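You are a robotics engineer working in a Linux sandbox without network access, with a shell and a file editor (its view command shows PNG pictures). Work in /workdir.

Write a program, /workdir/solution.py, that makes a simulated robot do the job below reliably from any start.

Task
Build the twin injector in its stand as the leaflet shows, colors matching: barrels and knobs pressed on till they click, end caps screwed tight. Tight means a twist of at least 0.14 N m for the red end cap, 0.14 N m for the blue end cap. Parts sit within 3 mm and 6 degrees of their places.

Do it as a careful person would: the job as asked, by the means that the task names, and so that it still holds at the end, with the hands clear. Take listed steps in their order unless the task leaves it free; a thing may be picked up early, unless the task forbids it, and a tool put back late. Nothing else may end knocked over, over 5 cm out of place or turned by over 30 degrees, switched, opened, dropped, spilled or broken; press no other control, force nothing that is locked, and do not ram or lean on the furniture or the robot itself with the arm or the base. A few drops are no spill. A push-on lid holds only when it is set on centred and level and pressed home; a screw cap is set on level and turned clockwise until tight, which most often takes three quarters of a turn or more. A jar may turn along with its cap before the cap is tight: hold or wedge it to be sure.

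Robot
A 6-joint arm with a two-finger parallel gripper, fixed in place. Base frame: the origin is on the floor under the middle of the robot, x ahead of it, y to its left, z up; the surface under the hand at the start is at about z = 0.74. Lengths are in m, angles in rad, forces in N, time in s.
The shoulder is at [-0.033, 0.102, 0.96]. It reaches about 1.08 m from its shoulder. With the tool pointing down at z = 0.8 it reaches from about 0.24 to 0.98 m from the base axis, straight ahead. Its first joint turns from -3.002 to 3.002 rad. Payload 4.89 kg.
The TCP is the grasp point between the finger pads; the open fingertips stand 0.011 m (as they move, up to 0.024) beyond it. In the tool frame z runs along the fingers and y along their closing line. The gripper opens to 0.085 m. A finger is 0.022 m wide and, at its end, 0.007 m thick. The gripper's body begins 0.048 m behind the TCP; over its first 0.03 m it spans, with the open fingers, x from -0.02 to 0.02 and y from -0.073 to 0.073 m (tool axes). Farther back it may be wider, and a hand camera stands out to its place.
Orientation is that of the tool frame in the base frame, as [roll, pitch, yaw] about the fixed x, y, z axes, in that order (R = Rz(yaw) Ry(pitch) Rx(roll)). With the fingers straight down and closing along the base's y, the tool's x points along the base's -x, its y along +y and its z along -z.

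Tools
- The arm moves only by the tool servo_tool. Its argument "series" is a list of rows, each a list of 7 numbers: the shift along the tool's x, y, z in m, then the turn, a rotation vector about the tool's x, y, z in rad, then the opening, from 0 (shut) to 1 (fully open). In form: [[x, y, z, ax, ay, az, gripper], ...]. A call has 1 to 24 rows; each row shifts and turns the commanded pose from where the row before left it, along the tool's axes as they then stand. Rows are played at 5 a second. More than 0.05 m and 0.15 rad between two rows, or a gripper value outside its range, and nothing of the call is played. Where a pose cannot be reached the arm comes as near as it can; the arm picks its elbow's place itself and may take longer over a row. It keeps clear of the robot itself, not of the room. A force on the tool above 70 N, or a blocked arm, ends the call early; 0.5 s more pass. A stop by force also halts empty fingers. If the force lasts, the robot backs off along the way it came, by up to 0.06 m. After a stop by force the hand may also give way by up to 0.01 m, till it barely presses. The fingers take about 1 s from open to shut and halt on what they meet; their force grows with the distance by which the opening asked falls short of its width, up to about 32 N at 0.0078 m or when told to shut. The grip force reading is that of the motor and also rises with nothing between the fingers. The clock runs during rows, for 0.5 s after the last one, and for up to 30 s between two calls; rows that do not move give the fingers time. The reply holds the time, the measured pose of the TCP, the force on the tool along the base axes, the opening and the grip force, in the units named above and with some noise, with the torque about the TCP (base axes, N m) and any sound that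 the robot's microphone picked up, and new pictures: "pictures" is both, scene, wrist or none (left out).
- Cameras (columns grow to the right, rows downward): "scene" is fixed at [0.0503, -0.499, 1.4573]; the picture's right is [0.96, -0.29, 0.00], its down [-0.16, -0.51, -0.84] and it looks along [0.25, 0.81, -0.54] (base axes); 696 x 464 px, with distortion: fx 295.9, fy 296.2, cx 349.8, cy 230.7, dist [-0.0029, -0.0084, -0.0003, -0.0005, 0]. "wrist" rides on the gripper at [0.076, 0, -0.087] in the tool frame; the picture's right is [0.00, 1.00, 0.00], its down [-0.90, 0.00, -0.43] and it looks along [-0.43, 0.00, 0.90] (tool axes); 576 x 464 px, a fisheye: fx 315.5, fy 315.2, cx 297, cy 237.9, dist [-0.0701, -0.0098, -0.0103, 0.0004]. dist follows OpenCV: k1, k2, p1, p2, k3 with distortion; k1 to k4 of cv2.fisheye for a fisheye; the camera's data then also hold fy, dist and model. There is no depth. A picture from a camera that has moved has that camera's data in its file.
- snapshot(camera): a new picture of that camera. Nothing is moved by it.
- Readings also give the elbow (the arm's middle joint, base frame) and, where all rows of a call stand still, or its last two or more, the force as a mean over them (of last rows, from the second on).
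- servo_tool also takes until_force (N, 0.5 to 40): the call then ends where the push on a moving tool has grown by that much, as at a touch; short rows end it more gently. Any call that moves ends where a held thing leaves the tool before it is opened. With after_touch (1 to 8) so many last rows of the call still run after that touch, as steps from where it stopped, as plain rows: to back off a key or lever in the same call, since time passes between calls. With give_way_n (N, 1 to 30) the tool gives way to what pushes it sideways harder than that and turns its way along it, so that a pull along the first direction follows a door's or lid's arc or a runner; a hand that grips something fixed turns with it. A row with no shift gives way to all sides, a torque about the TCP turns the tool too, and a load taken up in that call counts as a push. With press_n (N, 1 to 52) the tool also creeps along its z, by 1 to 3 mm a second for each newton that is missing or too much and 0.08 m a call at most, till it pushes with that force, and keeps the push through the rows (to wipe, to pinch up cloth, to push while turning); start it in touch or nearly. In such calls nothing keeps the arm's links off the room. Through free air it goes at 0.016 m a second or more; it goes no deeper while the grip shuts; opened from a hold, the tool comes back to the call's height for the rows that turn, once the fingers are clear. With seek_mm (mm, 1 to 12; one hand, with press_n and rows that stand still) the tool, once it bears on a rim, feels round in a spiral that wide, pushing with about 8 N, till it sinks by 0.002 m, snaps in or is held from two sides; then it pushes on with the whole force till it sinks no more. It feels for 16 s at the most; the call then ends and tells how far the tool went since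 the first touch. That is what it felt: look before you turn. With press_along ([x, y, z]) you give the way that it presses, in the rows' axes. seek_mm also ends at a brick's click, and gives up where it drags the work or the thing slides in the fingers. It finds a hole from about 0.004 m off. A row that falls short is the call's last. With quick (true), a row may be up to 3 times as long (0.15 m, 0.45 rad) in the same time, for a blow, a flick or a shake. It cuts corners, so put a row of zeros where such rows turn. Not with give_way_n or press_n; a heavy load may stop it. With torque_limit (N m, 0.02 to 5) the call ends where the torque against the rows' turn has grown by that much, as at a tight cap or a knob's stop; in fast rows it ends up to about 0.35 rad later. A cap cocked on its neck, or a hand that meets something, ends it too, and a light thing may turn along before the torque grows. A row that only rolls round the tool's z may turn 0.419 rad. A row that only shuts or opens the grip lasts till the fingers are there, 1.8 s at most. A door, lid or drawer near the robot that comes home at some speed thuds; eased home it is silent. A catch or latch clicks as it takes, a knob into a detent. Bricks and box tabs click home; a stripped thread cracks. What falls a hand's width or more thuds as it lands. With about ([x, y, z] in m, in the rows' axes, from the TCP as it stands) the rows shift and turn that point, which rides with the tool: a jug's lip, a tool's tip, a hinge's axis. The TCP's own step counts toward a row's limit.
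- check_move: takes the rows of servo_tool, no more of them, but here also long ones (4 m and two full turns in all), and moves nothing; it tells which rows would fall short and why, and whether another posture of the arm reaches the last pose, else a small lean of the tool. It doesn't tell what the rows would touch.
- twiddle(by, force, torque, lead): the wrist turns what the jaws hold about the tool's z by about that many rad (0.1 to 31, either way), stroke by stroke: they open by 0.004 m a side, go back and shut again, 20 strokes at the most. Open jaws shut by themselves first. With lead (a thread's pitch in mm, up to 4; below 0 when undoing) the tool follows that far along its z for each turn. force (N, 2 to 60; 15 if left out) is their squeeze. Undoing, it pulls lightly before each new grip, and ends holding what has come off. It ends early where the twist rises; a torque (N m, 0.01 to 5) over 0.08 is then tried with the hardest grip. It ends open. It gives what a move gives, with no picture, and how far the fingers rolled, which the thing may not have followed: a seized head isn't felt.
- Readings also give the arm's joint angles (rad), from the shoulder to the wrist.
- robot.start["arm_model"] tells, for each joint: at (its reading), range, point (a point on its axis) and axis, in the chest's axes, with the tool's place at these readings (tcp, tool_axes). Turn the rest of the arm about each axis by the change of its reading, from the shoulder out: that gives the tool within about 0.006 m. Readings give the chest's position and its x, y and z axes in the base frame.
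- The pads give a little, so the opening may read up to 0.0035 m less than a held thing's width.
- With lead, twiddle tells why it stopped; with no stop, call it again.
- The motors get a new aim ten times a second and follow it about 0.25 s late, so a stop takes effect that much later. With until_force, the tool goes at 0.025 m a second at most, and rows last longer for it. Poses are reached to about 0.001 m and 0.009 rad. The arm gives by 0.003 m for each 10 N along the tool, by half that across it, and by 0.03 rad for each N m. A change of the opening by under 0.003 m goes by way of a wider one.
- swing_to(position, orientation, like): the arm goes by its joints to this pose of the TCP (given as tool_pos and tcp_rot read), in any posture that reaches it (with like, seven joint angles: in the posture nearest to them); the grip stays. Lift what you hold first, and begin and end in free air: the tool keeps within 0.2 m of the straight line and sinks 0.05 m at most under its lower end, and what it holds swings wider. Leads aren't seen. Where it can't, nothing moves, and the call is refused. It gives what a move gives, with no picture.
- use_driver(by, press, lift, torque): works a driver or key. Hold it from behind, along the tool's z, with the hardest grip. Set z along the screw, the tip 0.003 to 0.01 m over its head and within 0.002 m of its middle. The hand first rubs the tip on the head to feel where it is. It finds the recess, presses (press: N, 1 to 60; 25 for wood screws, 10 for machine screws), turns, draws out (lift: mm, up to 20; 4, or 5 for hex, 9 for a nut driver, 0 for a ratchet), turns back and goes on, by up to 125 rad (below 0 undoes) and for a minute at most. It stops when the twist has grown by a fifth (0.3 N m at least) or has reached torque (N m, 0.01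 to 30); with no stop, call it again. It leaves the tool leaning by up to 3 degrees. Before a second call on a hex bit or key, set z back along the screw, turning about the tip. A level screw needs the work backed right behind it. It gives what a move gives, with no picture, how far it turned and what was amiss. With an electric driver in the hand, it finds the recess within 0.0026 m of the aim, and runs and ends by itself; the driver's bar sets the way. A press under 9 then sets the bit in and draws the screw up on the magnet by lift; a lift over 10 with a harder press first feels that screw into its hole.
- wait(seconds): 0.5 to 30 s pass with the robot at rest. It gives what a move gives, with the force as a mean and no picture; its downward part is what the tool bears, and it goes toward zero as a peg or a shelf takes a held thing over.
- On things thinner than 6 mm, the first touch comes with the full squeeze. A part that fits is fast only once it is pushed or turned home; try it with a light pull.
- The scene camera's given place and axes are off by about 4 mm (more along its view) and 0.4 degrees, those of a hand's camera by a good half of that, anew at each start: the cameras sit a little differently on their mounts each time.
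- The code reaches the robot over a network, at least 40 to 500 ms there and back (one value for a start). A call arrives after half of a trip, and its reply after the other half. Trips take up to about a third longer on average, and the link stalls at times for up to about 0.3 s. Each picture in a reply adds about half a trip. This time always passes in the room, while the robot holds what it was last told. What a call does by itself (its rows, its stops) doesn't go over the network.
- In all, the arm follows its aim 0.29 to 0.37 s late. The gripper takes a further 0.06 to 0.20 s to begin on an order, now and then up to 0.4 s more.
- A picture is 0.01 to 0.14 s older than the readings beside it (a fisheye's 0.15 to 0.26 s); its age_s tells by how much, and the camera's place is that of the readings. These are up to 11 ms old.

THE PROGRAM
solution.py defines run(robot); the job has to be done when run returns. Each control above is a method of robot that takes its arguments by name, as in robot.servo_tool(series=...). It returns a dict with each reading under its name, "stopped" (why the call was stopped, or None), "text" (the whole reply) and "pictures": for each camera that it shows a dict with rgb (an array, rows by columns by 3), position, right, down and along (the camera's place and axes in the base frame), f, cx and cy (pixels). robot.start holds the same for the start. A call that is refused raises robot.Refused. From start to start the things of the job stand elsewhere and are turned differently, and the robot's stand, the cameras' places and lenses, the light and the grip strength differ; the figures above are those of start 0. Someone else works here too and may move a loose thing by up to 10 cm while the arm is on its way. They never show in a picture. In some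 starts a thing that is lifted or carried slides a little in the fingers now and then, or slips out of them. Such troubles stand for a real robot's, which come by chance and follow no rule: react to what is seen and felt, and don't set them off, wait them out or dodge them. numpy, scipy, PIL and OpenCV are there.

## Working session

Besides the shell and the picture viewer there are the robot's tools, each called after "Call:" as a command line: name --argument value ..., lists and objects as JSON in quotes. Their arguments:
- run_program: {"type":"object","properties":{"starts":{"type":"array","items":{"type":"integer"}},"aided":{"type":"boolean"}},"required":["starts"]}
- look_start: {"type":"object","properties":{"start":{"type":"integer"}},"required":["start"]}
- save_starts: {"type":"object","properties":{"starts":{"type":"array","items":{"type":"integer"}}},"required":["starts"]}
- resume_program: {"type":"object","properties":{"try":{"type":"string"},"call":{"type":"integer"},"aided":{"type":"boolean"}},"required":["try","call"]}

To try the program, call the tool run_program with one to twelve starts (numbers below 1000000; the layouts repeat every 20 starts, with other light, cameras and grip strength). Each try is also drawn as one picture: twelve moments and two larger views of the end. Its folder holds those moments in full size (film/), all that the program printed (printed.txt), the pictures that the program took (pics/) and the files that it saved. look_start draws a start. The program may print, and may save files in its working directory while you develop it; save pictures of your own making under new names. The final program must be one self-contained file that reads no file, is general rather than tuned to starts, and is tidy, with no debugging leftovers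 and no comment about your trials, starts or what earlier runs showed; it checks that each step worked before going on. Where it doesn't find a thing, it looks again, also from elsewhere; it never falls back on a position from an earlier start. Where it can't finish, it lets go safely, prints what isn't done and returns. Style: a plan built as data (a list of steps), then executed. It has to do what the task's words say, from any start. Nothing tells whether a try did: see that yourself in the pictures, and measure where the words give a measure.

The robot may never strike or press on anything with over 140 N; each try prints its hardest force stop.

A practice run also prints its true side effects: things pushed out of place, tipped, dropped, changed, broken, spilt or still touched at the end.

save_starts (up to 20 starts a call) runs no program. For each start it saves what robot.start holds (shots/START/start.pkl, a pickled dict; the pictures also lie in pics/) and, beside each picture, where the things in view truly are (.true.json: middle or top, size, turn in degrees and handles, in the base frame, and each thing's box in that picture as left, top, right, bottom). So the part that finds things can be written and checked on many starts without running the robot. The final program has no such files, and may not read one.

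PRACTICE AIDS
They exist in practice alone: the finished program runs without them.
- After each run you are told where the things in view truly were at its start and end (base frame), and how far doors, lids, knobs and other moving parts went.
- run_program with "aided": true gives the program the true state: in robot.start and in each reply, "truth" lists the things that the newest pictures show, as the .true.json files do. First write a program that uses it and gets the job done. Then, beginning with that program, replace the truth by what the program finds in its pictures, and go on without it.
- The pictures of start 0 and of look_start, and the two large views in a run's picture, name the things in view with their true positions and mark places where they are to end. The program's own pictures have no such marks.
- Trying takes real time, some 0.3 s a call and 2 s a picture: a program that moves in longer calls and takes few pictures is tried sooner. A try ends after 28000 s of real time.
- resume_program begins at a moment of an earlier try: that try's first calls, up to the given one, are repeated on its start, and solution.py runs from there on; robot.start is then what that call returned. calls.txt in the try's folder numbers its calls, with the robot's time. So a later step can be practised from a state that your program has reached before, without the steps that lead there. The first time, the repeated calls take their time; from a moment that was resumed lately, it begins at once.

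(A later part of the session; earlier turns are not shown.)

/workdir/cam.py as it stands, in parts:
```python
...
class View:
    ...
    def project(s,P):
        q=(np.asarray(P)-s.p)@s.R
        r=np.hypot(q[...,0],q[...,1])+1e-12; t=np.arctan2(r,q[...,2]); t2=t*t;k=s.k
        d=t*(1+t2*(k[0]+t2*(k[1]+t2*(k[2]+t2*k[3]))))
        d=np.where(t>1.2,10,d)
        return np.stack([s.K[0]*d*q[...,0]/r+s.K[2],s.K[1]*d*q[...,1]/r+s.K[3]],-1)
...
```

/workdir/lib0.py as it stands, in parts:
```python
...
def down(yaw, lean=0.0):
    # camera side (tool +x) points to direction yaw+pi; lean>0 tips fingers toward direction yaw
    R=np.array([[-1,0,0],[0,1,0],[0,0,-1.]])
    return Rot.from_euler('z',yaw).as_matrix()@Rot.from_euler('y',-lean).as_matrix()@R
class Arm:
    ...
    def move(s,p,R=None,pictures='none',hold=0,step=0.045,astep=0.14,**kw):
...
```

```bash
cd /workdir; cut -c1-700 runs/004*/printed.txt
```

```text
arrive       [-0.6 -1.  -0.3] [5.71 3.86 0.59] 1.9 [0.7, 0.1, 0.8] None [0.02, -0.01, -0.01] 0.0851 0.0 None
zero         [-0.5 -0.4  0.3] [0.09 1.08 0.59] 2.9 [-0.3, -0.1, -0.1] [-0.33, 0.03, -0.02] [-0.03, -0.03, -0.02] 0.0851 0.0 None
zero         [-0.4 -0.4  0.3] [0.09 1.08 0.59] 3.9 [0.4, 0.2, 0.2] [-0.09, 0.05, -0.01] [-0.02, -0.02, -0.01] 0.0851 0.1 None
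zero         [-0.5 -0.4  0.3] [0.09 1.08 0.59] 4.8 [0.1, -0.2, -0.2] [0.04, -0.01, -0.11] [0.0, 0.0, 0.0] 0.0851 0.1 None
wait         [-0.5 -0.4  0.3] [0.09 1.08 0.59] 6.5 [0.3, -0.1, 0.1] [0.11, -0.19, -0.05] [0.0, 0.02, 0.0] 0.0851 0.0 None
wait         [-0.4 -0.4  0.3] [0.09 1.08 0.59] 8.2 [0.1, -0.1, 0.3] [0.22, -0.11, -0.18] [0.0, 0.0, -0.02] 0.0851 0.0 None
correct      [-0.1  0.8 -0.8] [0.09 1.08 0.59] 9.1 [0.1, 0.2, -0.3] None [0.02, -0.02, 0.01] 0.0851 0.0 None
correct      [ 0.4 -0.6  0.5] [0.09 1.08 0.59] 10.1 [-0.1, -0.6, -0.1] None [0.0, -0.03, -0.02] 0.0851 0.2 None
correct      [ 0.4 -0.5  0.5] [0.09 1.08 0.59] 11.0 [0.4, -0.9, 0.2] None [0.01, -0.01, 0.01] 0.0851 0.1 None
correct      [ 0.1  0.6 -1. ] [0.09 1.08 0.59] 12.0 [-0.8, -0.3, -0.4] None [-0.01, 0.01, -0.01] 0.0851 0.0 None
correct      [0.  0.7 0. ] [0.09 1.08 0.59] 13.0 [-0.3, 0.0, -0.1] None [0.03, 0.03, 0.01] 0.0851 0.2 None
x.3          [ 0.   0.7 -0.1] [0.09 1.08 0.59] 13.9 [-0.2, -0.4, -1.1] None [-0.02, 0.0, 0.03] 0.0851 0.0 None
x.3          [ 0.   0.7 -0.1] [0.09 1.08 0.59] 14.9 [0.7, -0.7, 0.9] None [-0.01, 0.04, 0.01] 0.0851 0.0 None
x.3          [-1.   1.1  0. ] [0.09 1.08 0.59] 15.9 [0.2, -0.2, 0.6] None [0.0, 0.01, -0.02] 0.0851 0.1 None
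x.3          [-1.5 -0.1  0.2] [0.09 1.08 0.59] 16.8 [-0.4, 0.3, 0.1] None [0.0, -0.02, -0.01] 0.0851 0.1 None
x.3          [-1.5  0.2  1. ] [0.09 1.08 0.59] 17.8 [-0.5, 0.7, 0.0] None [0.0, 0.0, 0.01] 0.0851 0.1 None
x.3          [-1.4  0.2  0.9] [0.09 1.08 0.59] 18.8 [-0.4, -0.6, -1.4] None [-0.01, 0.01, 0.01] 0.0851 0.1 None
y1           [-2.2  0.7  1.4] [0.09 1.08 0.59] 19.7 [0.6, -0.4, 0.1] None [0.02, 0.05, 0.03] 0.0851 0.1 None
y1           [-3.   2.   1.2] [0.09 1.08 0.59] 20.7 [-0.1, -0.9, 0.6] None [-0.01, 0.02, -0.01] 0.0851 0.1 None
y1           [-2.4  3.  -0.1] [0.09 1.08 0.59] 21.6 [0.1, 1.0, -1.1] None [-0.04, 0.0, 0.01] 0.0851 0.1 None
y1           [-2.9  4.2  0.1] [0.09 1.08 0.59] 22.6 [0.6, -0.1, 0.8] None [0.01, 0.01, -0.03] 0.0851 0.1 None
z10          [ -2.7   4.  -10.1] [-2.84 -2.97  0.59] 23.6 [1.0, 0.1, 0.1] None [0.01, 0.02, -0.02] 0.0851 0.1 None
z10          [ -2.8   4.2 -19.8] [-4.45 -4.52  0.58] 24.5 [0.4, -0.4, 0.0] None [0.01, 0.04, 0.01] 0.0851 0.0 None
z10          [ -2.8   4.1 -29. ] [-4.45 -4.52  0.58] 25.5 [0.1, 0.4, 0.2] None [-0.03, 0.0, 0.0] 0.0851 0.1 None
z10          [ -3.    3.7 -38.5] [-4.45 -4.52  0.58] 26.4 [0.0, -0.1, -0.3] None [0.0, 0.01, 0.05] 0.0851 0.1 None
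z-20         [ -3.8   4.4 -18.7] [-4.45 -4.52  0.58] 27.6 [-0.2, 0.8, 0.3] None [-0.01, 0.0, -0.02] 0.0851 0.0 None
z-20         [-4.1  3.2  0.5] [-4.45 -4.52  0.58] 28.8 [-0.4, 0.2, -1.3] None [0.0, -0.01, 0.01] 0.0851 0.0 None
z20uf        [ -2.9   3.8 -19.8] [-4.45 -4.52  0.58] 31.6 [0.2, -0.4, 0.3] None [-0.01, 0.0, -0.02] 0.0851 0.0 None
z20uf        [ -3.3   4.  -40. ] [-4.45 -4.52  0.58] 34.3 [0.5, -0.3, -0.3] None [0.02, 0.01, -0.02] 0.0851 0.1 None
z20uf        [ -3.    3.5 -59.9] [-4.45 -4.52  0.58] 37.1 [0.6, -0.1, 0.8] None [0.01, 0.0, -0.01] 0.0851 0.1 None
z-20         [ -4.6   2.9 -39.5] [-4.45 -4.52  0.58] 38.0 [0.0, -0.8, 0.8] None [0.0, -0.03, -0.02] 0.0851 0.2 None
z-20         [ -4.8   2.  -19.3] [-4.45 -4.52  0.58] 39.0 [0.5, 0.8, 0.1] None [-0.02, 0.0, 0.02] 0.0851 0.1 None
z-20         [-4.   4.2  0.7] [-4.45 -4.52  0.58] 40.0 [0.5, 1.1, 0.3] None [-0.02, 0.02, 0.02] 0.0851 0.0 None
rx2          [-3.3  2.7  0.5] [-4.45 -4.52  0.58] 41.0 [-0.2, 0.0, 0.1] None [0.0, -0.01, 0.0] 0.0851 0.0 None
rx2          [-2.9  3.7  0.3] [-4.45 -4.52  0.58] 41.9 [-0.7, 0.2, 0.1] None [0.0, -0.03, -0.02] 0.0851 0.1 None
rx2          [-2.9  3.6  0.3] [-4.45 -4.52  0.58] 42.9 [-0.5, -0.3, -0.3] None [0.0, 0.02, 0.02] 0.0851 0.1 None
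rx2          [-3.4  3.7 -0.5] [-4.45 -4.52  0.58] 43.9 [0.3, 0.6, 0.2] None [-0.01, -0.01, -0.02] 0.0851 0.0 None
arrive       [-0.7  1.8 -2.2] [ 2.1  -8.77  1.59] 47.8 [-0.7, 0.2, 0.1] [-0.29, 0.11, -0.26] [0.01, 0.03, -0.01] 0.0851 0.1 None
correct      [ 0.5 -0.1 -0.2] [-2.71  3.35  2.6 ] 48.8 [-0.3, -0.2, -0.4] None [0.0, 0.03, -0.01] 0.0851 0.0 None
correct      [-0.2  0.3  0.7] [ 4.98 -0.57 -7.4 ] 49.8 [0.0, -0.1, 0.3] None [0.0, 0.02, 0.0] 0.0851 0.0 None
correct      [ 0.6 -0.7 -0.3] [-2.71  3.35  1.6 ] 50.7 [0.0, -0.2, -0.2] None [0.03, -0.01, 0.03] 0.0851 0.1 None
arrive       [-0.1  0.2  0.4] [-2.84 -2.98  2.59] 54.8 [-0.1, 0.8, -0.1] [-0.25, 0.4, -0.12] [0.0, 0.0, 0.0] 0.0851 0.1 None
correct      [ 0.   1.  -0.6] [ 0.06  5.25 -7.41] 55.8 [-0.6, -0.5, 0.3] None [0.03, 0.01, -0.02] 0.0851 0.1 None
correct      [-0.7 -0.8  0. ] [-2.84 -2.98  2.59] 56.7 [0.0, 0.2, 0.4] None [0.0, -0.03, 0.0] 0.0851 0.0 None
correct      [-0.3  0.3  0.4] [-3.43 -1.07  2.59] 57.7 [0.0, -0.4, -0.8] None [-0.03, 0.04, 0.01] 0.0851 0.1 None
arrive       [-0.3 -0.8 -3.5] [ 2.41 -2.4  -1.4 ] 61.7 [0.5, 0.2, 0.3] [-0.14, 0.15, -0.02] [0.03, 0.0, 0.01] 0.0851 0.1 None
correct      [ 0.2  0.1 -0.3] [ 2.41 -2.39  0.6 ] 62.7 [1.1, 0.3, -0.1] None [-0.02, 0.01, 0.02] 0.0851 0.1 None
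correct      [-0.1 -0.2  0.8] [-6.23  1.21  0.6 ] 63.7 [-0.6, -0.3, -0.2] None [0.0, 0.0, 0.04] 0.0851 0.0 None
correct      [ 0.  -0.2  0.8] [6.37 5.11 0.58] 64.6 [-0.7, -0.3, -0.7] None [0.02, 0.02, 0.0] 0.0851 0.0 None
g0.5         [ 0.  -0.2  0.8] [6.37 5.11 0.58] 66.2 [0.9, 0.7, 0.0] [-0.41, -0.19, -0.09] [-0.03, 0.0, 0.01] 0.0419 0.1 None
g0.2         [ 0.  -0.3  0.8] [6.37 5.11 0.58] 67.5 [-0.4, 0.2, -0.3] [0.02, 0.03, 0.17] [0.02, 0.02, 0.01] 0.0171 0.1 None
g0           [ 0.  -0.3  0.8] [6.37 5.11 0.58] 68.9 [-0.1, 0.3, -0.1] [-0.08, -0.08, -0.08] [-0.02, 0.01, -0.03] 0.0 20.5 None
g0.6         [ 0.  -0.2  0.8] [6.37 5.11 0.58] 70.7 [0.4, 0.3, 0.2] [0.0, 0.09, 0.05] [-0.02, 0.02, -0.05] 0.0516 0.1 None
g1           [ 0.  -0.3  0.8] [6.37 5.11 0.58] 72.2 [0.5, -0.3, 0.9] [0.04, -0.01, -0.07] [0.0, -0.03, -0.04] 0.0852 0.1 None
time_s: 72.2
tool_pos: [0.6, -0.0003, 0.9808]
tcp_rot: [3.134, -0.003, -2.841]
force: [0.5, -0.3, 0.9]
mean force: [0.04, -0.01, -0.07]
moment: [0.0, -0.03, -0.04]
width: 0.0852
grip_force: 0.1
joint angles: [-0.253, 0.155, 0.0, 1.827, 1.974, 1.567, -0.552]
elbow: [0.127, -0.0073, 1.3812]
joints allow a turn about the tool's z of: [3.491, -2.443]
chest position: [-0.0002, 0.0001, 0.96]
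chest axes: [[1.0, 0.0, 0.0], [0.0, 1.0, 0.0], [0.0, 0.0, 1.0]]
{'stopped': None, 'text': "would fall short: row 1 (row 1: the arm would meet the robot's body; short by 0.099 m and 0.0 rad; no clear posture reaches the last pose from here; it does with the tool turned by [-0.07, 0.244, 0.0] rad about the base axes)", 'would fall short': "row 1 (row 1: the arm would meet the robot's body; short by 0.099 m and 0.0 rad; no clear posture reaches the last pose from here; it does with the tool turned by [-0.07, 0.244, 0.0] rad about the base axes)", 'pictures': {}}
{'stopped': None, 'text': 'would fall short: row 1 (row 1: joint 3 at its end (1 is at the shoulder); short by 0.116 m and 0.0 rad; no clear posture reaches the last pose from here)', 'would fall short': 'row 1 (row 1: joint 3 at its end (1 is at the shoulder); short by 0.116 m and 0.0 rad; no clear posture reaches the last pose from here)', 'pictures': {}}
{'stopped': None, 'text': 'every row is in reach', 'every row is in reach': '', 'pictures': {}}
{'stopped': None, 'text': 'taken', 'taken': ''}
```

```bash
cd /workdir; cat > ex1.py <<'E'
def run(robot):
    a=Arm(robot)
    T={}
    for t in robot.start['truth']: T.setdefault(t['name'],t)
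    log=[]
    def shot(name,r):
        log.append((name,{k:v for k,v in r.items() if k not in ('text',)}))
        print(len(log),name,r['tool_pos'],r['tcp_rot'],r['stopped'],r['time_s'])
    def up():
        p=a.p; p[2]=max(p[2],1.02); a.move(p)
    def view(name,c,d,yw,ln):
        R=down(yw,ln); al=R@np.array([-0.4293,0,0.9032])
        p=np.array(c)-al*d-R@np.array([0.076,0,-0.087])
        up(); a.move([p[0],p[1],1.02],R)
        shot(name,a.move(p,R,pictures='wrist',hold=3))
    if T['blending block']['tilt']>60:
        sc=robot.start['pictures']['scene']
        c=sc['position']+sc['along']*0.40
        for yw in [0,0.8,1.57,-1.57]:
            shot('hand',a.move(c+[0,0,-0.08],down(yw),pictures='scene',hold=3))
        a.move([0.5,0.3,1.05],down(0))
        c=T['blending block']['centre']
        for yw,ln,d in [(0.56,-0.44,0.2),(0.56,0.45,0.2),(-1.0,0.1,0.2)]: view('block',c,d,yw,ln)
    else:
        c=T['blue barrel']['centre']
        for yw,ln,d in [(0.8,-0.44,0.18),(0.8,0.3,0.2),(2.3,0.2,0.2)]: view('barrel',c,d,yw,ln)
        c=np.array(T['injector stand']['centre'])
        for yw,ln,d in [(0.17,-0.44,0.19),(0.17,0.4,0.22),(1.0,0.3,0.2),(-0.7,0.3,0.2)]: view('stand',c,d,yw,ln)
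        c=np.array(T['blending block']['centre'])
        for yw,ln,d in [(0.6,-0.44,0.22),(0.6,0.4,0.22)]: view('block',c,d,yw,ln)
        c=[0.65,-0.05,0.752]
        for yw,ln,d in [(0,0.6,0.16)]: view('knob',c,d,yw,ln)
    pickle.dump(log,open('log.pkl','wb'))
E
cat lib0.py ex1.py > solution.py
```

```text
(no output)
```

Call:
run_program --starts '[4,15]' --aided true

```text
start 4: the program ran to its end; ended at 37 s after 15 calls; force stops 0; side effects: none; picture: runs/005_start4/film.png
truly, at the start (base frame, m): injector stand middle [0.658, 0.195, 0.766], turned -52.0 degrees; blending block middle [0.592, 0.367, 0.762], turned 122.0 degrees; plunger middle [0.653, 0.345, 0.817], turned 35.0 degrees; plunger middle [0.741, 0.287, 0.817], turned 175.0 degrees; gold yoke middle [0.872, 0.209, 0.746], turned -72.0 degrees; red barrel middle [0.752, 0.074, 0.799], turned -168.0 degrees; red end cap middle [0.52, 0.144, 0.749], turned -32.0 degrees; push-on knob middle [1.047, -0.05, 0.752], turned 26.0 degrees; blue barrel middle [0.515, 0.578, 0.799], turned 113.0 degrees; blue end cap middle [0.673, -0.01, 0.749], turned -64.0 degrees; push-on knob middle [0.882, 0.075, 0.752], turned 26.0 degrees
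truly, at the end (base frame, m): injector stand middle [0.658, 0.195, 0.766], turned -52.0 degrees; blending block middle [0.592, 0.367, 0.762], turned 122.0 degrees; plunger middle [0.653, 0.345, 0.817], turned 35.0 degrees; plunger middle [0.741, 0.287, 0.817], turned 175.0 degrees; gold yoke middle [0.872, 0.209, 0.746], turned -72.0 degrees; red barrel middle [0.752, 0.074, 0.799], turned -168.0 degrees; red end cap middle [0.52, 0.144, 0.749], turned -32.0 degrees; push-on knob middle [1.047, -0.05, 0.752], turned 26.0 degrees; blue barrel middle [0.515, 0.578, 0.799], turned 113.0 degrees; blue end cap middle [0.673, -0.01, 0.749], turned -64.0 degrees; push-on knob middle [0.882, 0.075, 0.752], turned 26.0 degrees; barrel board middle [0.455, 0.318, 0.751], turned -55.0 degrees; leaflet middle [0.91, 0.396, 0.873], turned -42.0 degrees
1 hand [0.5535, 0.3805, 0.8649] [-3.142, 0.0, 3.141] None 4.1
2 hand [0.5519, 0.3817, 0.8683] [3.141, 0.0, -2.344] None 6.7
3 hand [0.5511, 0.3809, 0.866] [3.14, 0.0, -1.573] None 9.3
4 hand [0.5537, 0.3807, 0.8658] [3.14, -0.002, 1.578] None 16.0
5 block [0.6238, 0.3866, 0.8633] [-3.07, -0.407, -2.615] None 24.2
6 block [0.5483, 0.3397, 0.8413] [3.14, 0.447, -2.583] None 30.1
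7 block [0.5808, 0.3837, 0.854] [3.138, 0.107, 2.136] None 36.9

start 15: the program ran to its end; ended at 65 s after 30 calls; force stops 0; side effects: none; picture: runs/005_start15/film.png
truly, at the start (base frame, m): injector stand middle [0.612, 0.11, 0.766], turned -170.0 degrees; blending block middle [0.736, 0.269, 0.764], turned 141.0 degrees; plunger middle [0.774, 0.048, 0.817], turned -99.0 degrees; plunger middle [0.829, 0.218, 0.817], turned -78.0 degrees; gold yoke middle [0.87, -0.068, 0.746], turned -51.0 degrees; red barrel middle [0.603, 0.411, 0.799], turned -60.0 degrees; red end cap middle [0.996, -0.113, 0.749], turned -5.0 degrees; push-on knob middle [0.729, -0.09, 0.752], turned -72.0 degrees; blue barrel middle [0.484, 0.487, 0.759], turned 134.0 degrees; blue end cap middle [0.969, 0.186, 0.749], turned -125.0 degrees; push-on knob middle [0.646, -0.05, 0.752], turned 64.0 degrees; barrel board middle [0.393, 0.325, 0.751], turned -45.0 degrees
truly, at the end (base frame, m): injector stand middle [0.612, 0.11, 0.766], turned -170.0 degrees; blending block middle [0.736, 0.269, 0.764], turned 141.0 degrees; plunger middle [0.774, 0.048, 0.817], turned -99.0 degrees; plunger middle [0.829, 0.218, 0.817], turned -78.0 degrees; gold yoke middle [0.87, -0.068, 0.746], turned -51.0 degrees; red barrel middle [0.603, 0.411, 0.799], turned -60.0 degrees; red end cap middle [0.996, -0.113, 0.749], turned -5.0 degrees; push-on knob middle [0.729, -0.09, 0.752], turned -72.0 degrees; blue end cap middle [0.969, 0.186, 0.749], turned -125.0 degrees; push-on knob middle [0.646, -0.05, 0.752], turned 64.0 degrees; barrel board middle [0.393, 0.325, 0.751], turned -45.0 degrees
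1 barrel [0.5061, 0.5094, 0.8286] [-3.14, -0.44, -2.342] None 6.2
2 barrel [0.4579, 0.4602, 0.8463] [-3.138, 0.297, -2.348] None 12.2
3 barrel [0.5019, 0.4664, 0.8483] [-3.138, 0.201, -0.843] None 18.9
4 stand [0.6419, 0.1159, 0.8442] [-3.14, -0.436, -2.97] None 26.8
5 stand [0.5535, 0.1005, 0.8617] [3.14, 0.398, -2.971] None 32.5
6 stand [0.5907, 0.0788, 0.853] [3.138, 0.302, -2.145] None 38.3
7 stand [0.5827, 0.1333, 0.851] [-3.141, 0.298, 2.442] None 45.5
8 block [0.7598, 0.2861, 0.8721] [3.14, -0.445, -2.54] None 52.3
9 block [0.6863, 0.2349, 0.8595] [-3.138, 0.402, -2.538] None 58.3
10 knob [0.623, -0.0488, 0.8058] [3.142, 0.597, 3.138] None 64.5
```

```bash
cd /workdir; python3 - <<'E'
import pickle,numpy as np,glob
from PIL import Image
log=pickle.load(open(glob.glob('runs/005*/log.pkl')[0],'rb'))+pickle.load(open(glob.glob('runs/006*/log.pkl')[0],'rb'))
W=Image.new('RGB',(400*4,464))
for i in range(4):
    W.paste(Image.fromarray(log[i][1]['pictures']['scene']['rgb']).crop((150,0,550,464)),(400*i,0))
W.save('v/a.png')
W=Image.new('RGB',(500*4,500*4))
for i in range(len(log)-4):
    W.paste(Image.fromarray(log[i+4][1]['pictures']['wrist']['rgb']).crop((172,113,422,363)).resize((500,500),Image.LANCZOS),(500*(i%4),500*(i//4)))
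W.save('v/b.png')
E
```

```text
Traceback (most recent call last):
  File "<stdin>", line 3, in <module>
IndexError: list index out of range
```

View /workdir/v/a.png

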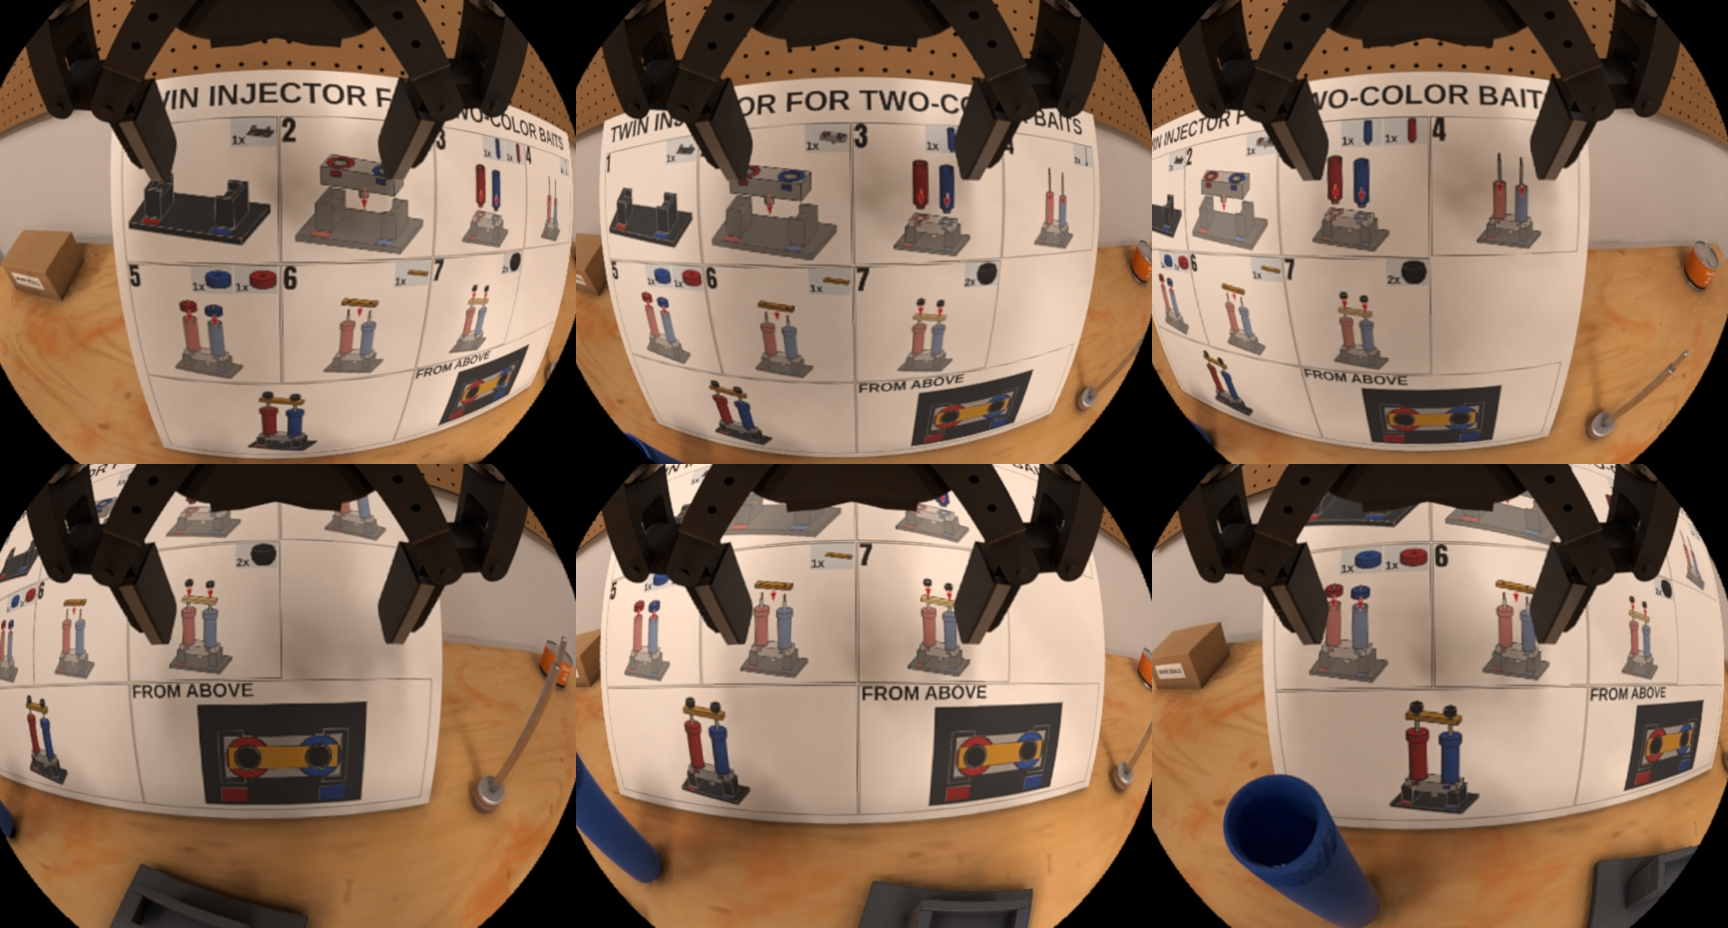

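View /workdir/v/b.png

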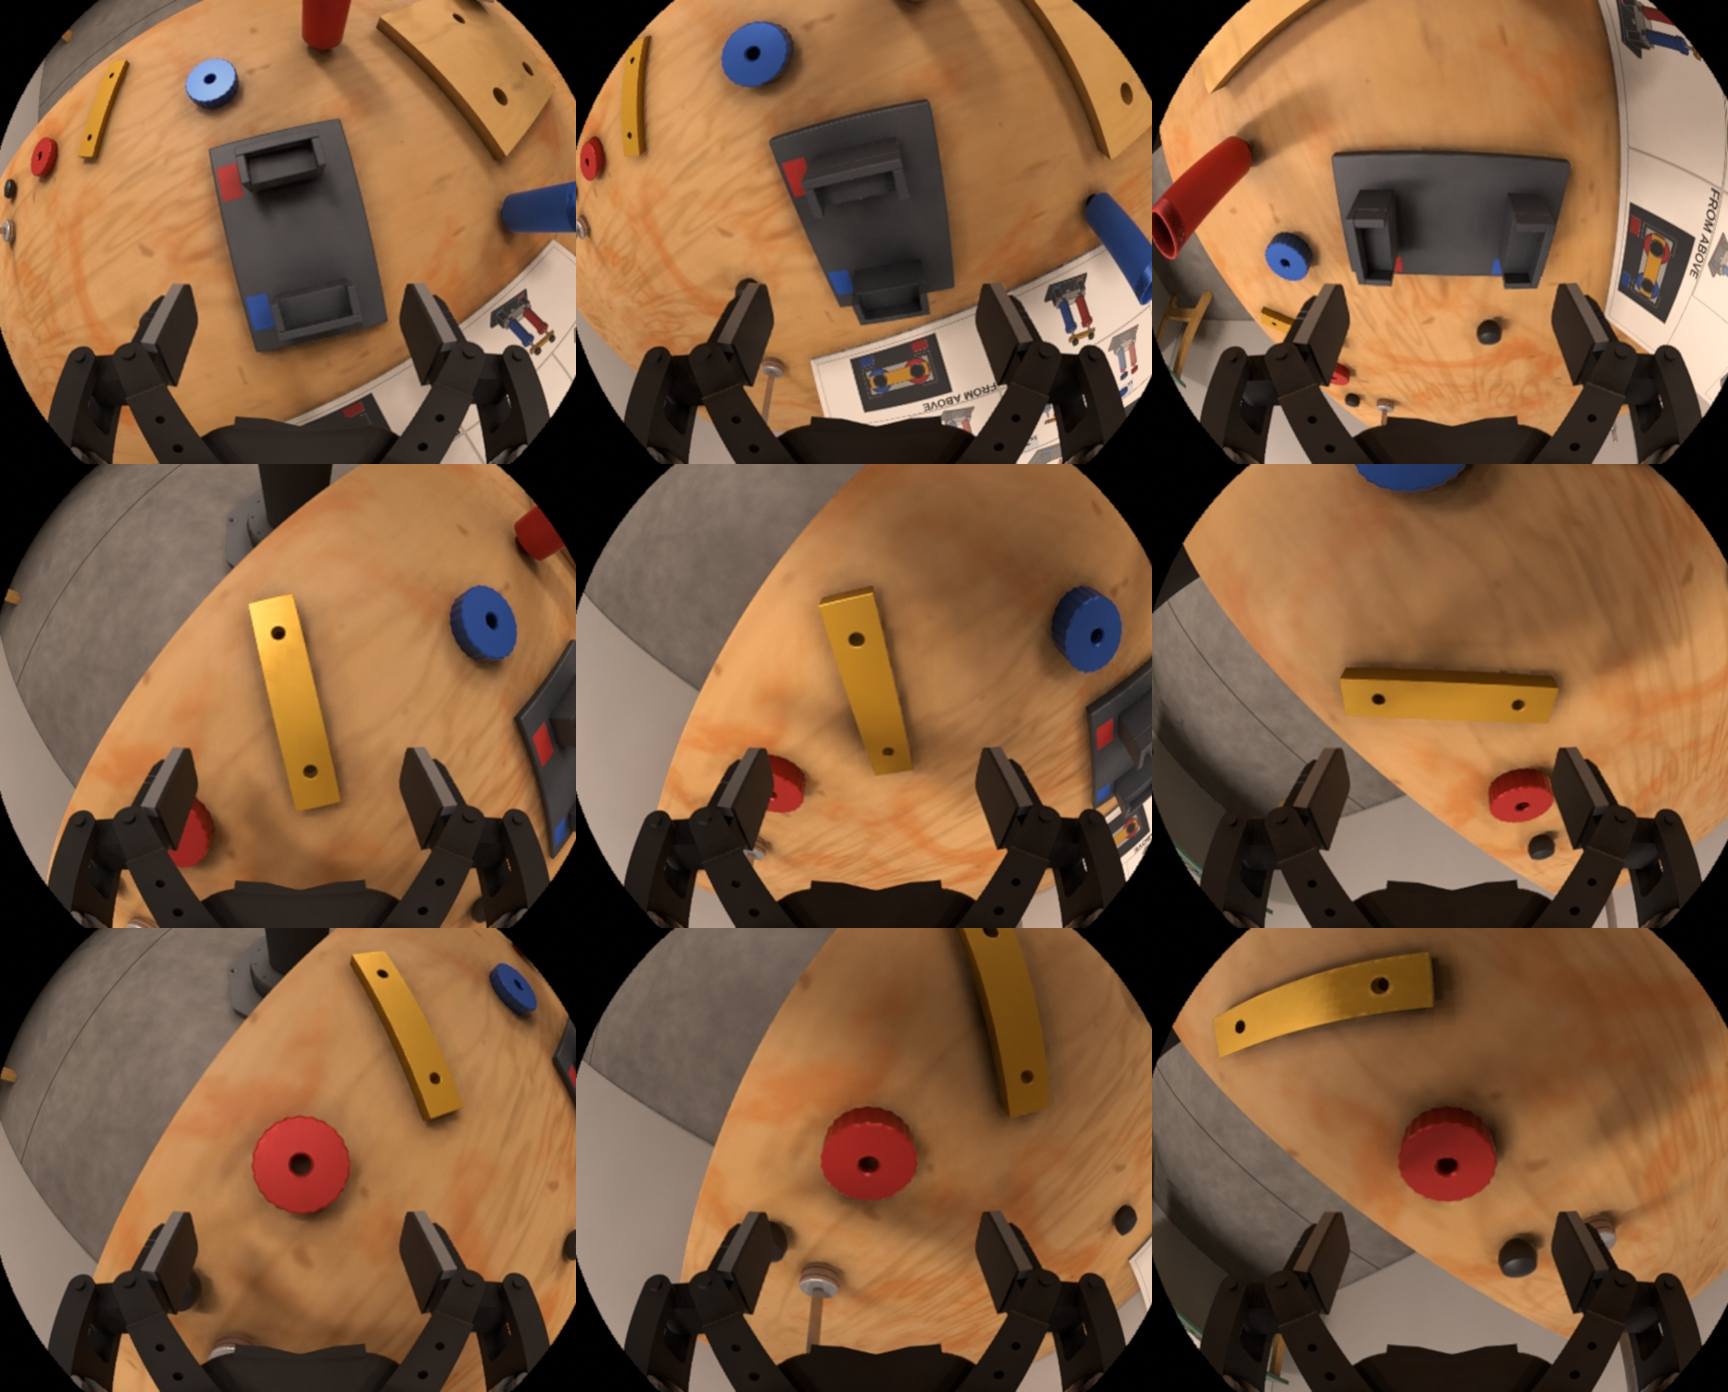

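```bash
cd /workdir; rm v/*.png; python3 - <<'E'
import pickle,numpy as np,glob
from PIL import Image
log=pickle.load(open('runs/005_start4/log.pkl','rb'))+pickle.load(open('runs/005_start15/log.pkl','rb'))
W=Image.new('RGB',(400*4,464))
for i in range(4):
    W.paste(Image.fromarray(log[i][1]['pictures']['scene']['rgb']).crop((150,0,550,464)),(400*i,0))
W.save('v/a.png')
W=Image.new('RGB',(450*4,450*3))
for k,i in enumerate([4,5,6,7,8,10,11,12,13,14,15,16]):
    W.paste(Image.fromarray(log[i][1]['pictures']['wrist']['rgb']).crop((172,113,422,363)).resize((450,450),Image.LANCZOS),(450*(k%4),450*(k//4)))
W.save('v/b.png')
E
```

```text
(no output)
```

View /workdir/v/b.png

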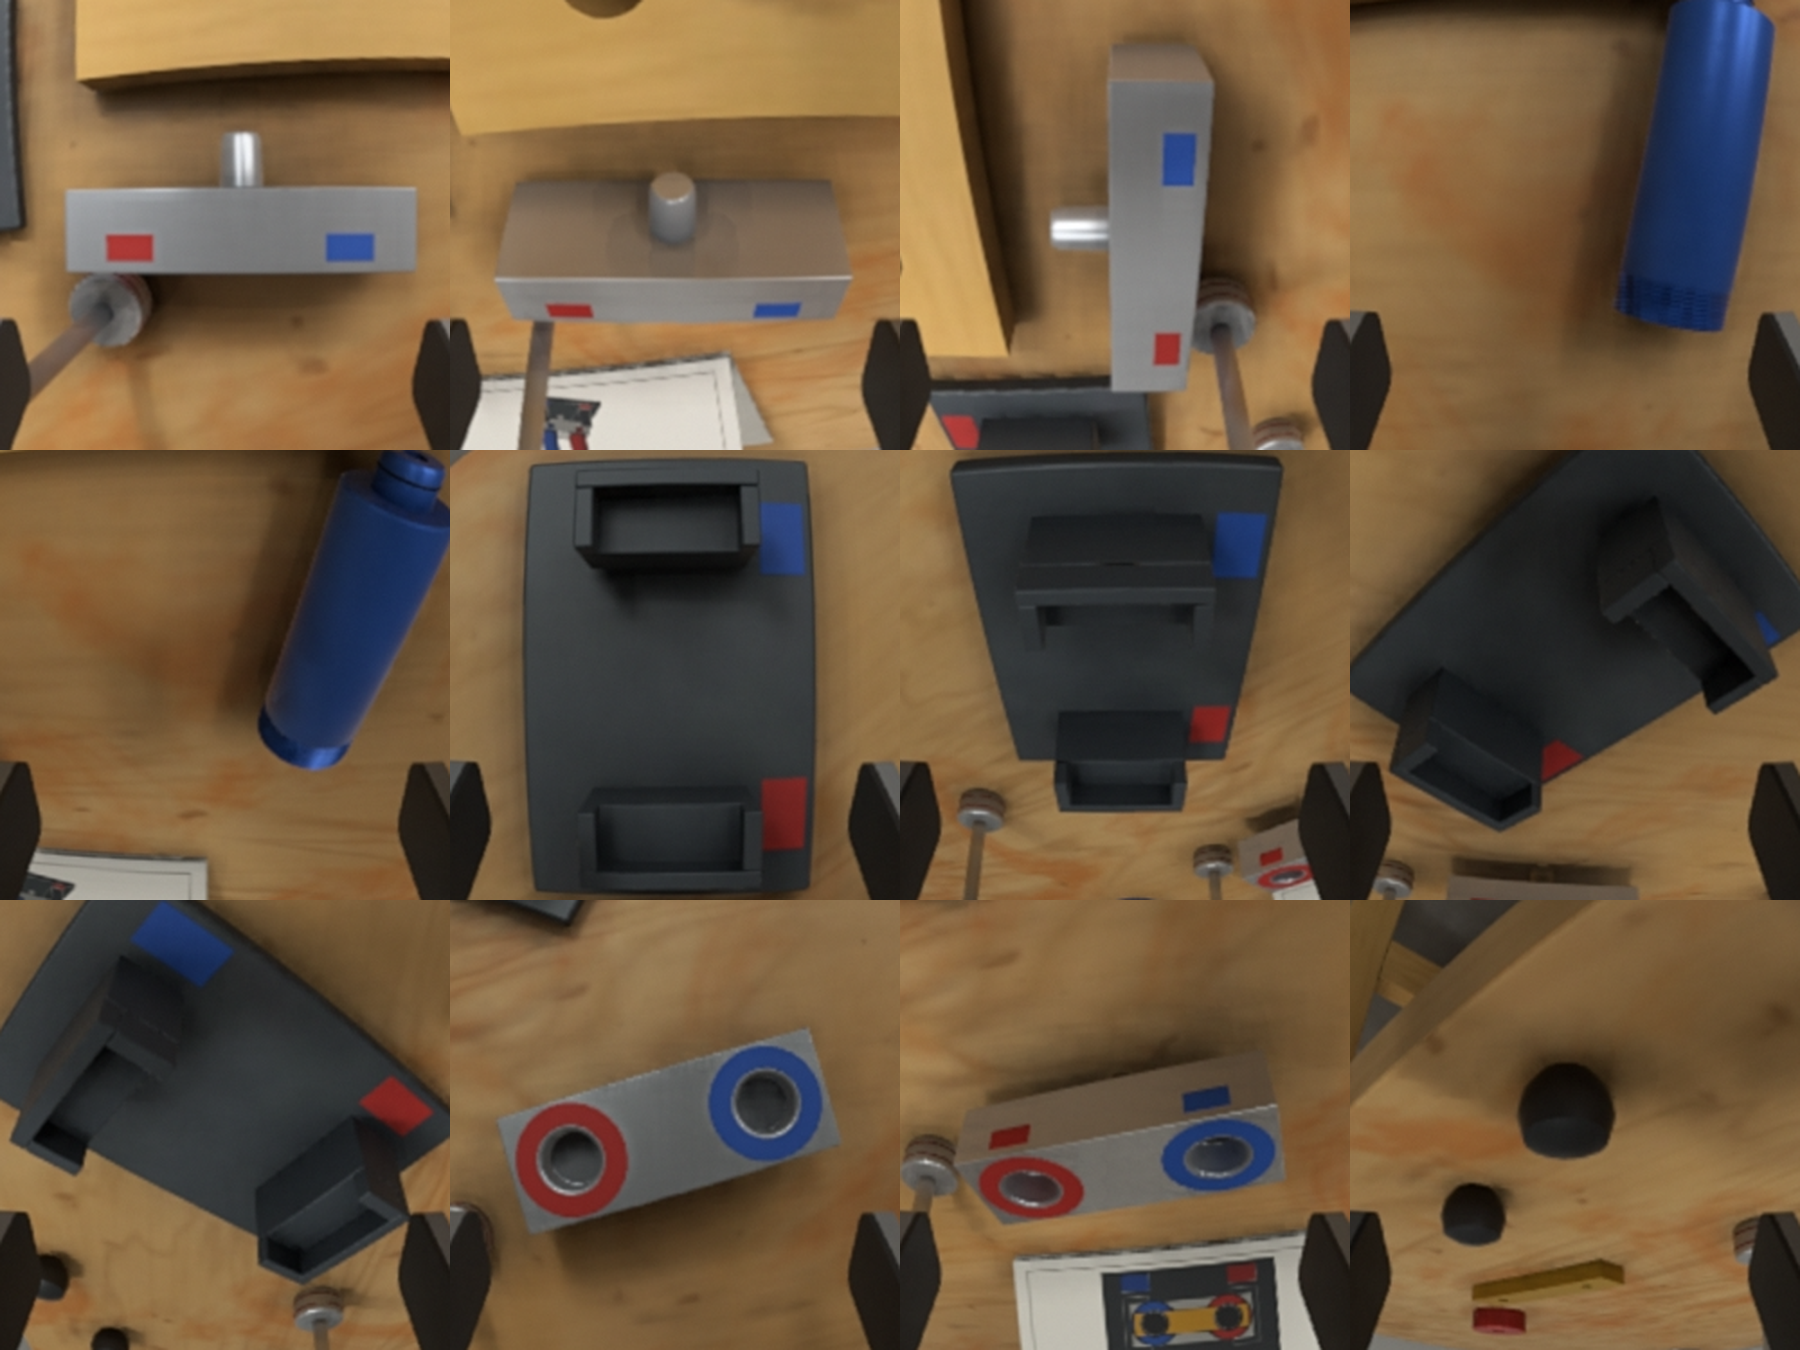

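```bash
cd /workdir; cat > meas.py <<'E'
from cam import *
from PIL import Image, ImageDraw
L14=pickle.load(open('runs/003_start14/log.pkl','rb'));L4=pickle.load(open('runs/005_start4/log.pkl','rb'));L15=pickle.load(open('runs/005_start15/log.pkl','rb'))
def V(L,i,c=None): return View(L[i][1]['pictures']['wrist'],c)
C14=np.array([-0.8553,-0.0336,-0.225,-0.6478,2.085,2.5382])*1e-3
def plane(v,o,ex,ey,hx,hy,res,gam=1,tick=0.01):
    X,Y=np.meshgrid(np.arange(-hx,hx+1e-9,res),-np.arange(-hy,hy+1e-9,res))
    P=np.array(o)+X[...,None]*np.array(ex)+Y[...,None]*np.array(ey)
    uv=v.project(P).astype(np.float32)
    im=cv2.remap(v.rgb,uv[...,0],uv[...,1],cv2.INTER_CUBIC)
    im=(255*(im/255.)**gam).astype(np.uint8)
    im=Image.fromarray(im);d=ImageDraw.Draw(im)
    for k in range(-20,21):
        x=(k*tick+hx)/res;y=(hy-k*tick)/res
        for j in range(-20,21):
            yy=(hy-j*tick)/res; d.point([(x,yy),(x+1,yy),(x,yy+1),(x-1,yy),(x,yy-1)],fill=(0,255,0) if j or k else (255,255,255))
    return im
def ax(deg): a=np.radians(deg); return np.array([np.cos(a),np.sin(a),0]),np.array([-np.sin(a),np.cos(a),0])
def stack(ims,out,W=1800):
    x=y=h=0;pos=[]
    for im in ims:
        if x+im.width>W: x=0;y+=h;h=0
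        pos.append((x,y));x+=im.width+4;h=max(h,im.height+4)
    O=Image.new('RGB',(W,y+h))
    for im,p in zip(ims,pos): O.paste(im,p)
    O.save(out)
if __name__=='__main__':
    ex,ey=ax(-170)
    ims=[plane(V(L15,3),[0.612,0.110,z],ex,ey,0.089,0.06,0.0002,0.55) for z in (0.748,0.792)]
    ex,ey=ax(122)
    ims+=[plane(V(L4,4),[0.592,0.367,0.784],ex,ey,0.07,0.03,0.0002)]
    ex,ey=ax(141)
    ims+=[plane(V(L15,7),[0.736,0.269,0.788],ex,ey,0.07,0.03,0.0002)]
    ex,ey=ax(-171)
    ims+=[plane(V(L14,9,C14),[0.543,-0.035,0.751],ex,ey,0.07,0.03,0.0002)]
    ims+=[plane(V(L14,12,C14),[0.612,-0.11,0.757],ex,ey,0.03,0.03,0.0002)]
    ims+=[plane(V(L14,18,C14),[0.426,0.163,0.858],ex,ey,0.03,0.03,0.0002,0.7)]
    stack(ims,'v/c.png')
E
python3 meas.py
```

```text
(no output)
```

View /workdir/v/c.png

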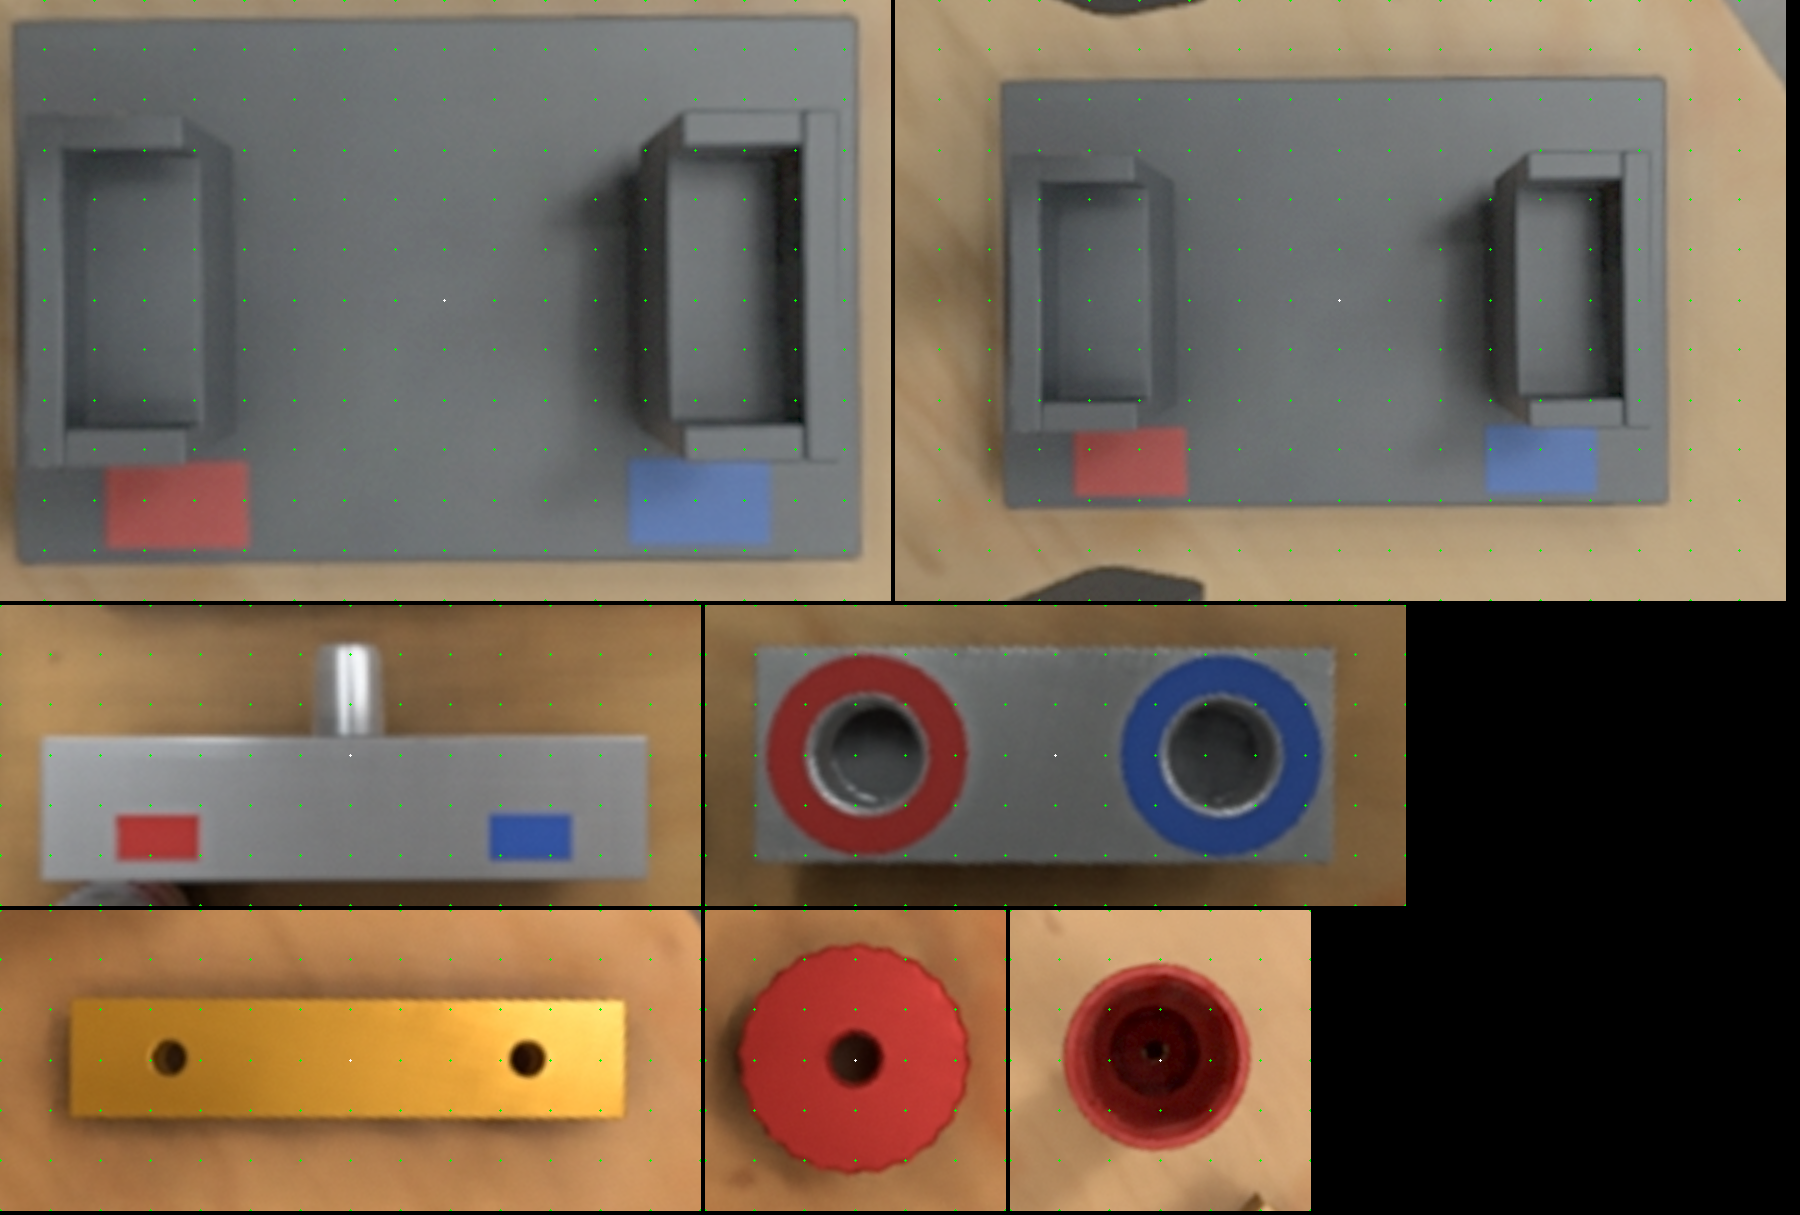

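View /workdir/v/a.png

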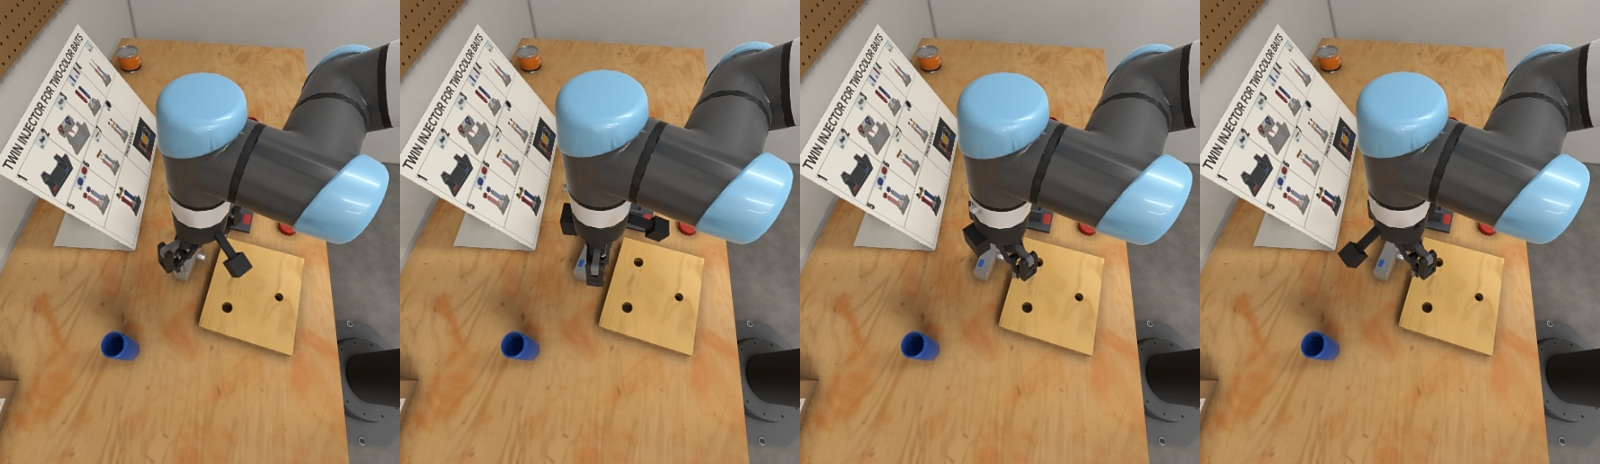

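```bash
cd /workdir; cat > ex1.py <<'E'
def run(robot):
    a=Arm(robot)
    log=[];hand=[]
    P=np.array([0.55,0.0,1.0]);R=down(0.0)
    def S(tag,rows,**k):
        a.last=robot.servo_tool(series=rows,**k)
        log.append((tag,(a.p-P)*1e3,Rot.from_matrix(a.R@R.T).as_rotvec()*1e3,a.last['joint angles']))
    a.move(P,R,hold=3)
    for s in (1,-1):
        for i in range(16): S('x',[[-0.00025*s,0,0,0,0,0,1]])
    for s in (1,-1):
        for i in range(12): S('r',[[0,0,0,0,0.003*s,0,1]])
    for i in range(8): S('zz',[[0,0,0.01*(-1)**i,0,0,0,1],[0,0,0,0,0,0,1]])
    for i in range(10): S('z',[[0,0,0.001,0,0,0,1]],until_force=5)
    for i in range(6): S('p',[[0,0,0,0,0,0,1]],press_n=2)
    sc=robot.start['pictures']['scene']
    c=sc['position']+np.array([0.36,0.2,0])
    c[2]=1.13
    for yw,g in [(2.08,1),(0.51,1),(0.51,0.4)]:
        a.g=g
        r=a.move(c,down(yw),pictures='scene',hold=6); hand.append(r)
    pickle.dump((log,hand),open('log.pkl','wb'))
E
cat lib0.py ex1.py > solution.py
```

```text
(no output)
```

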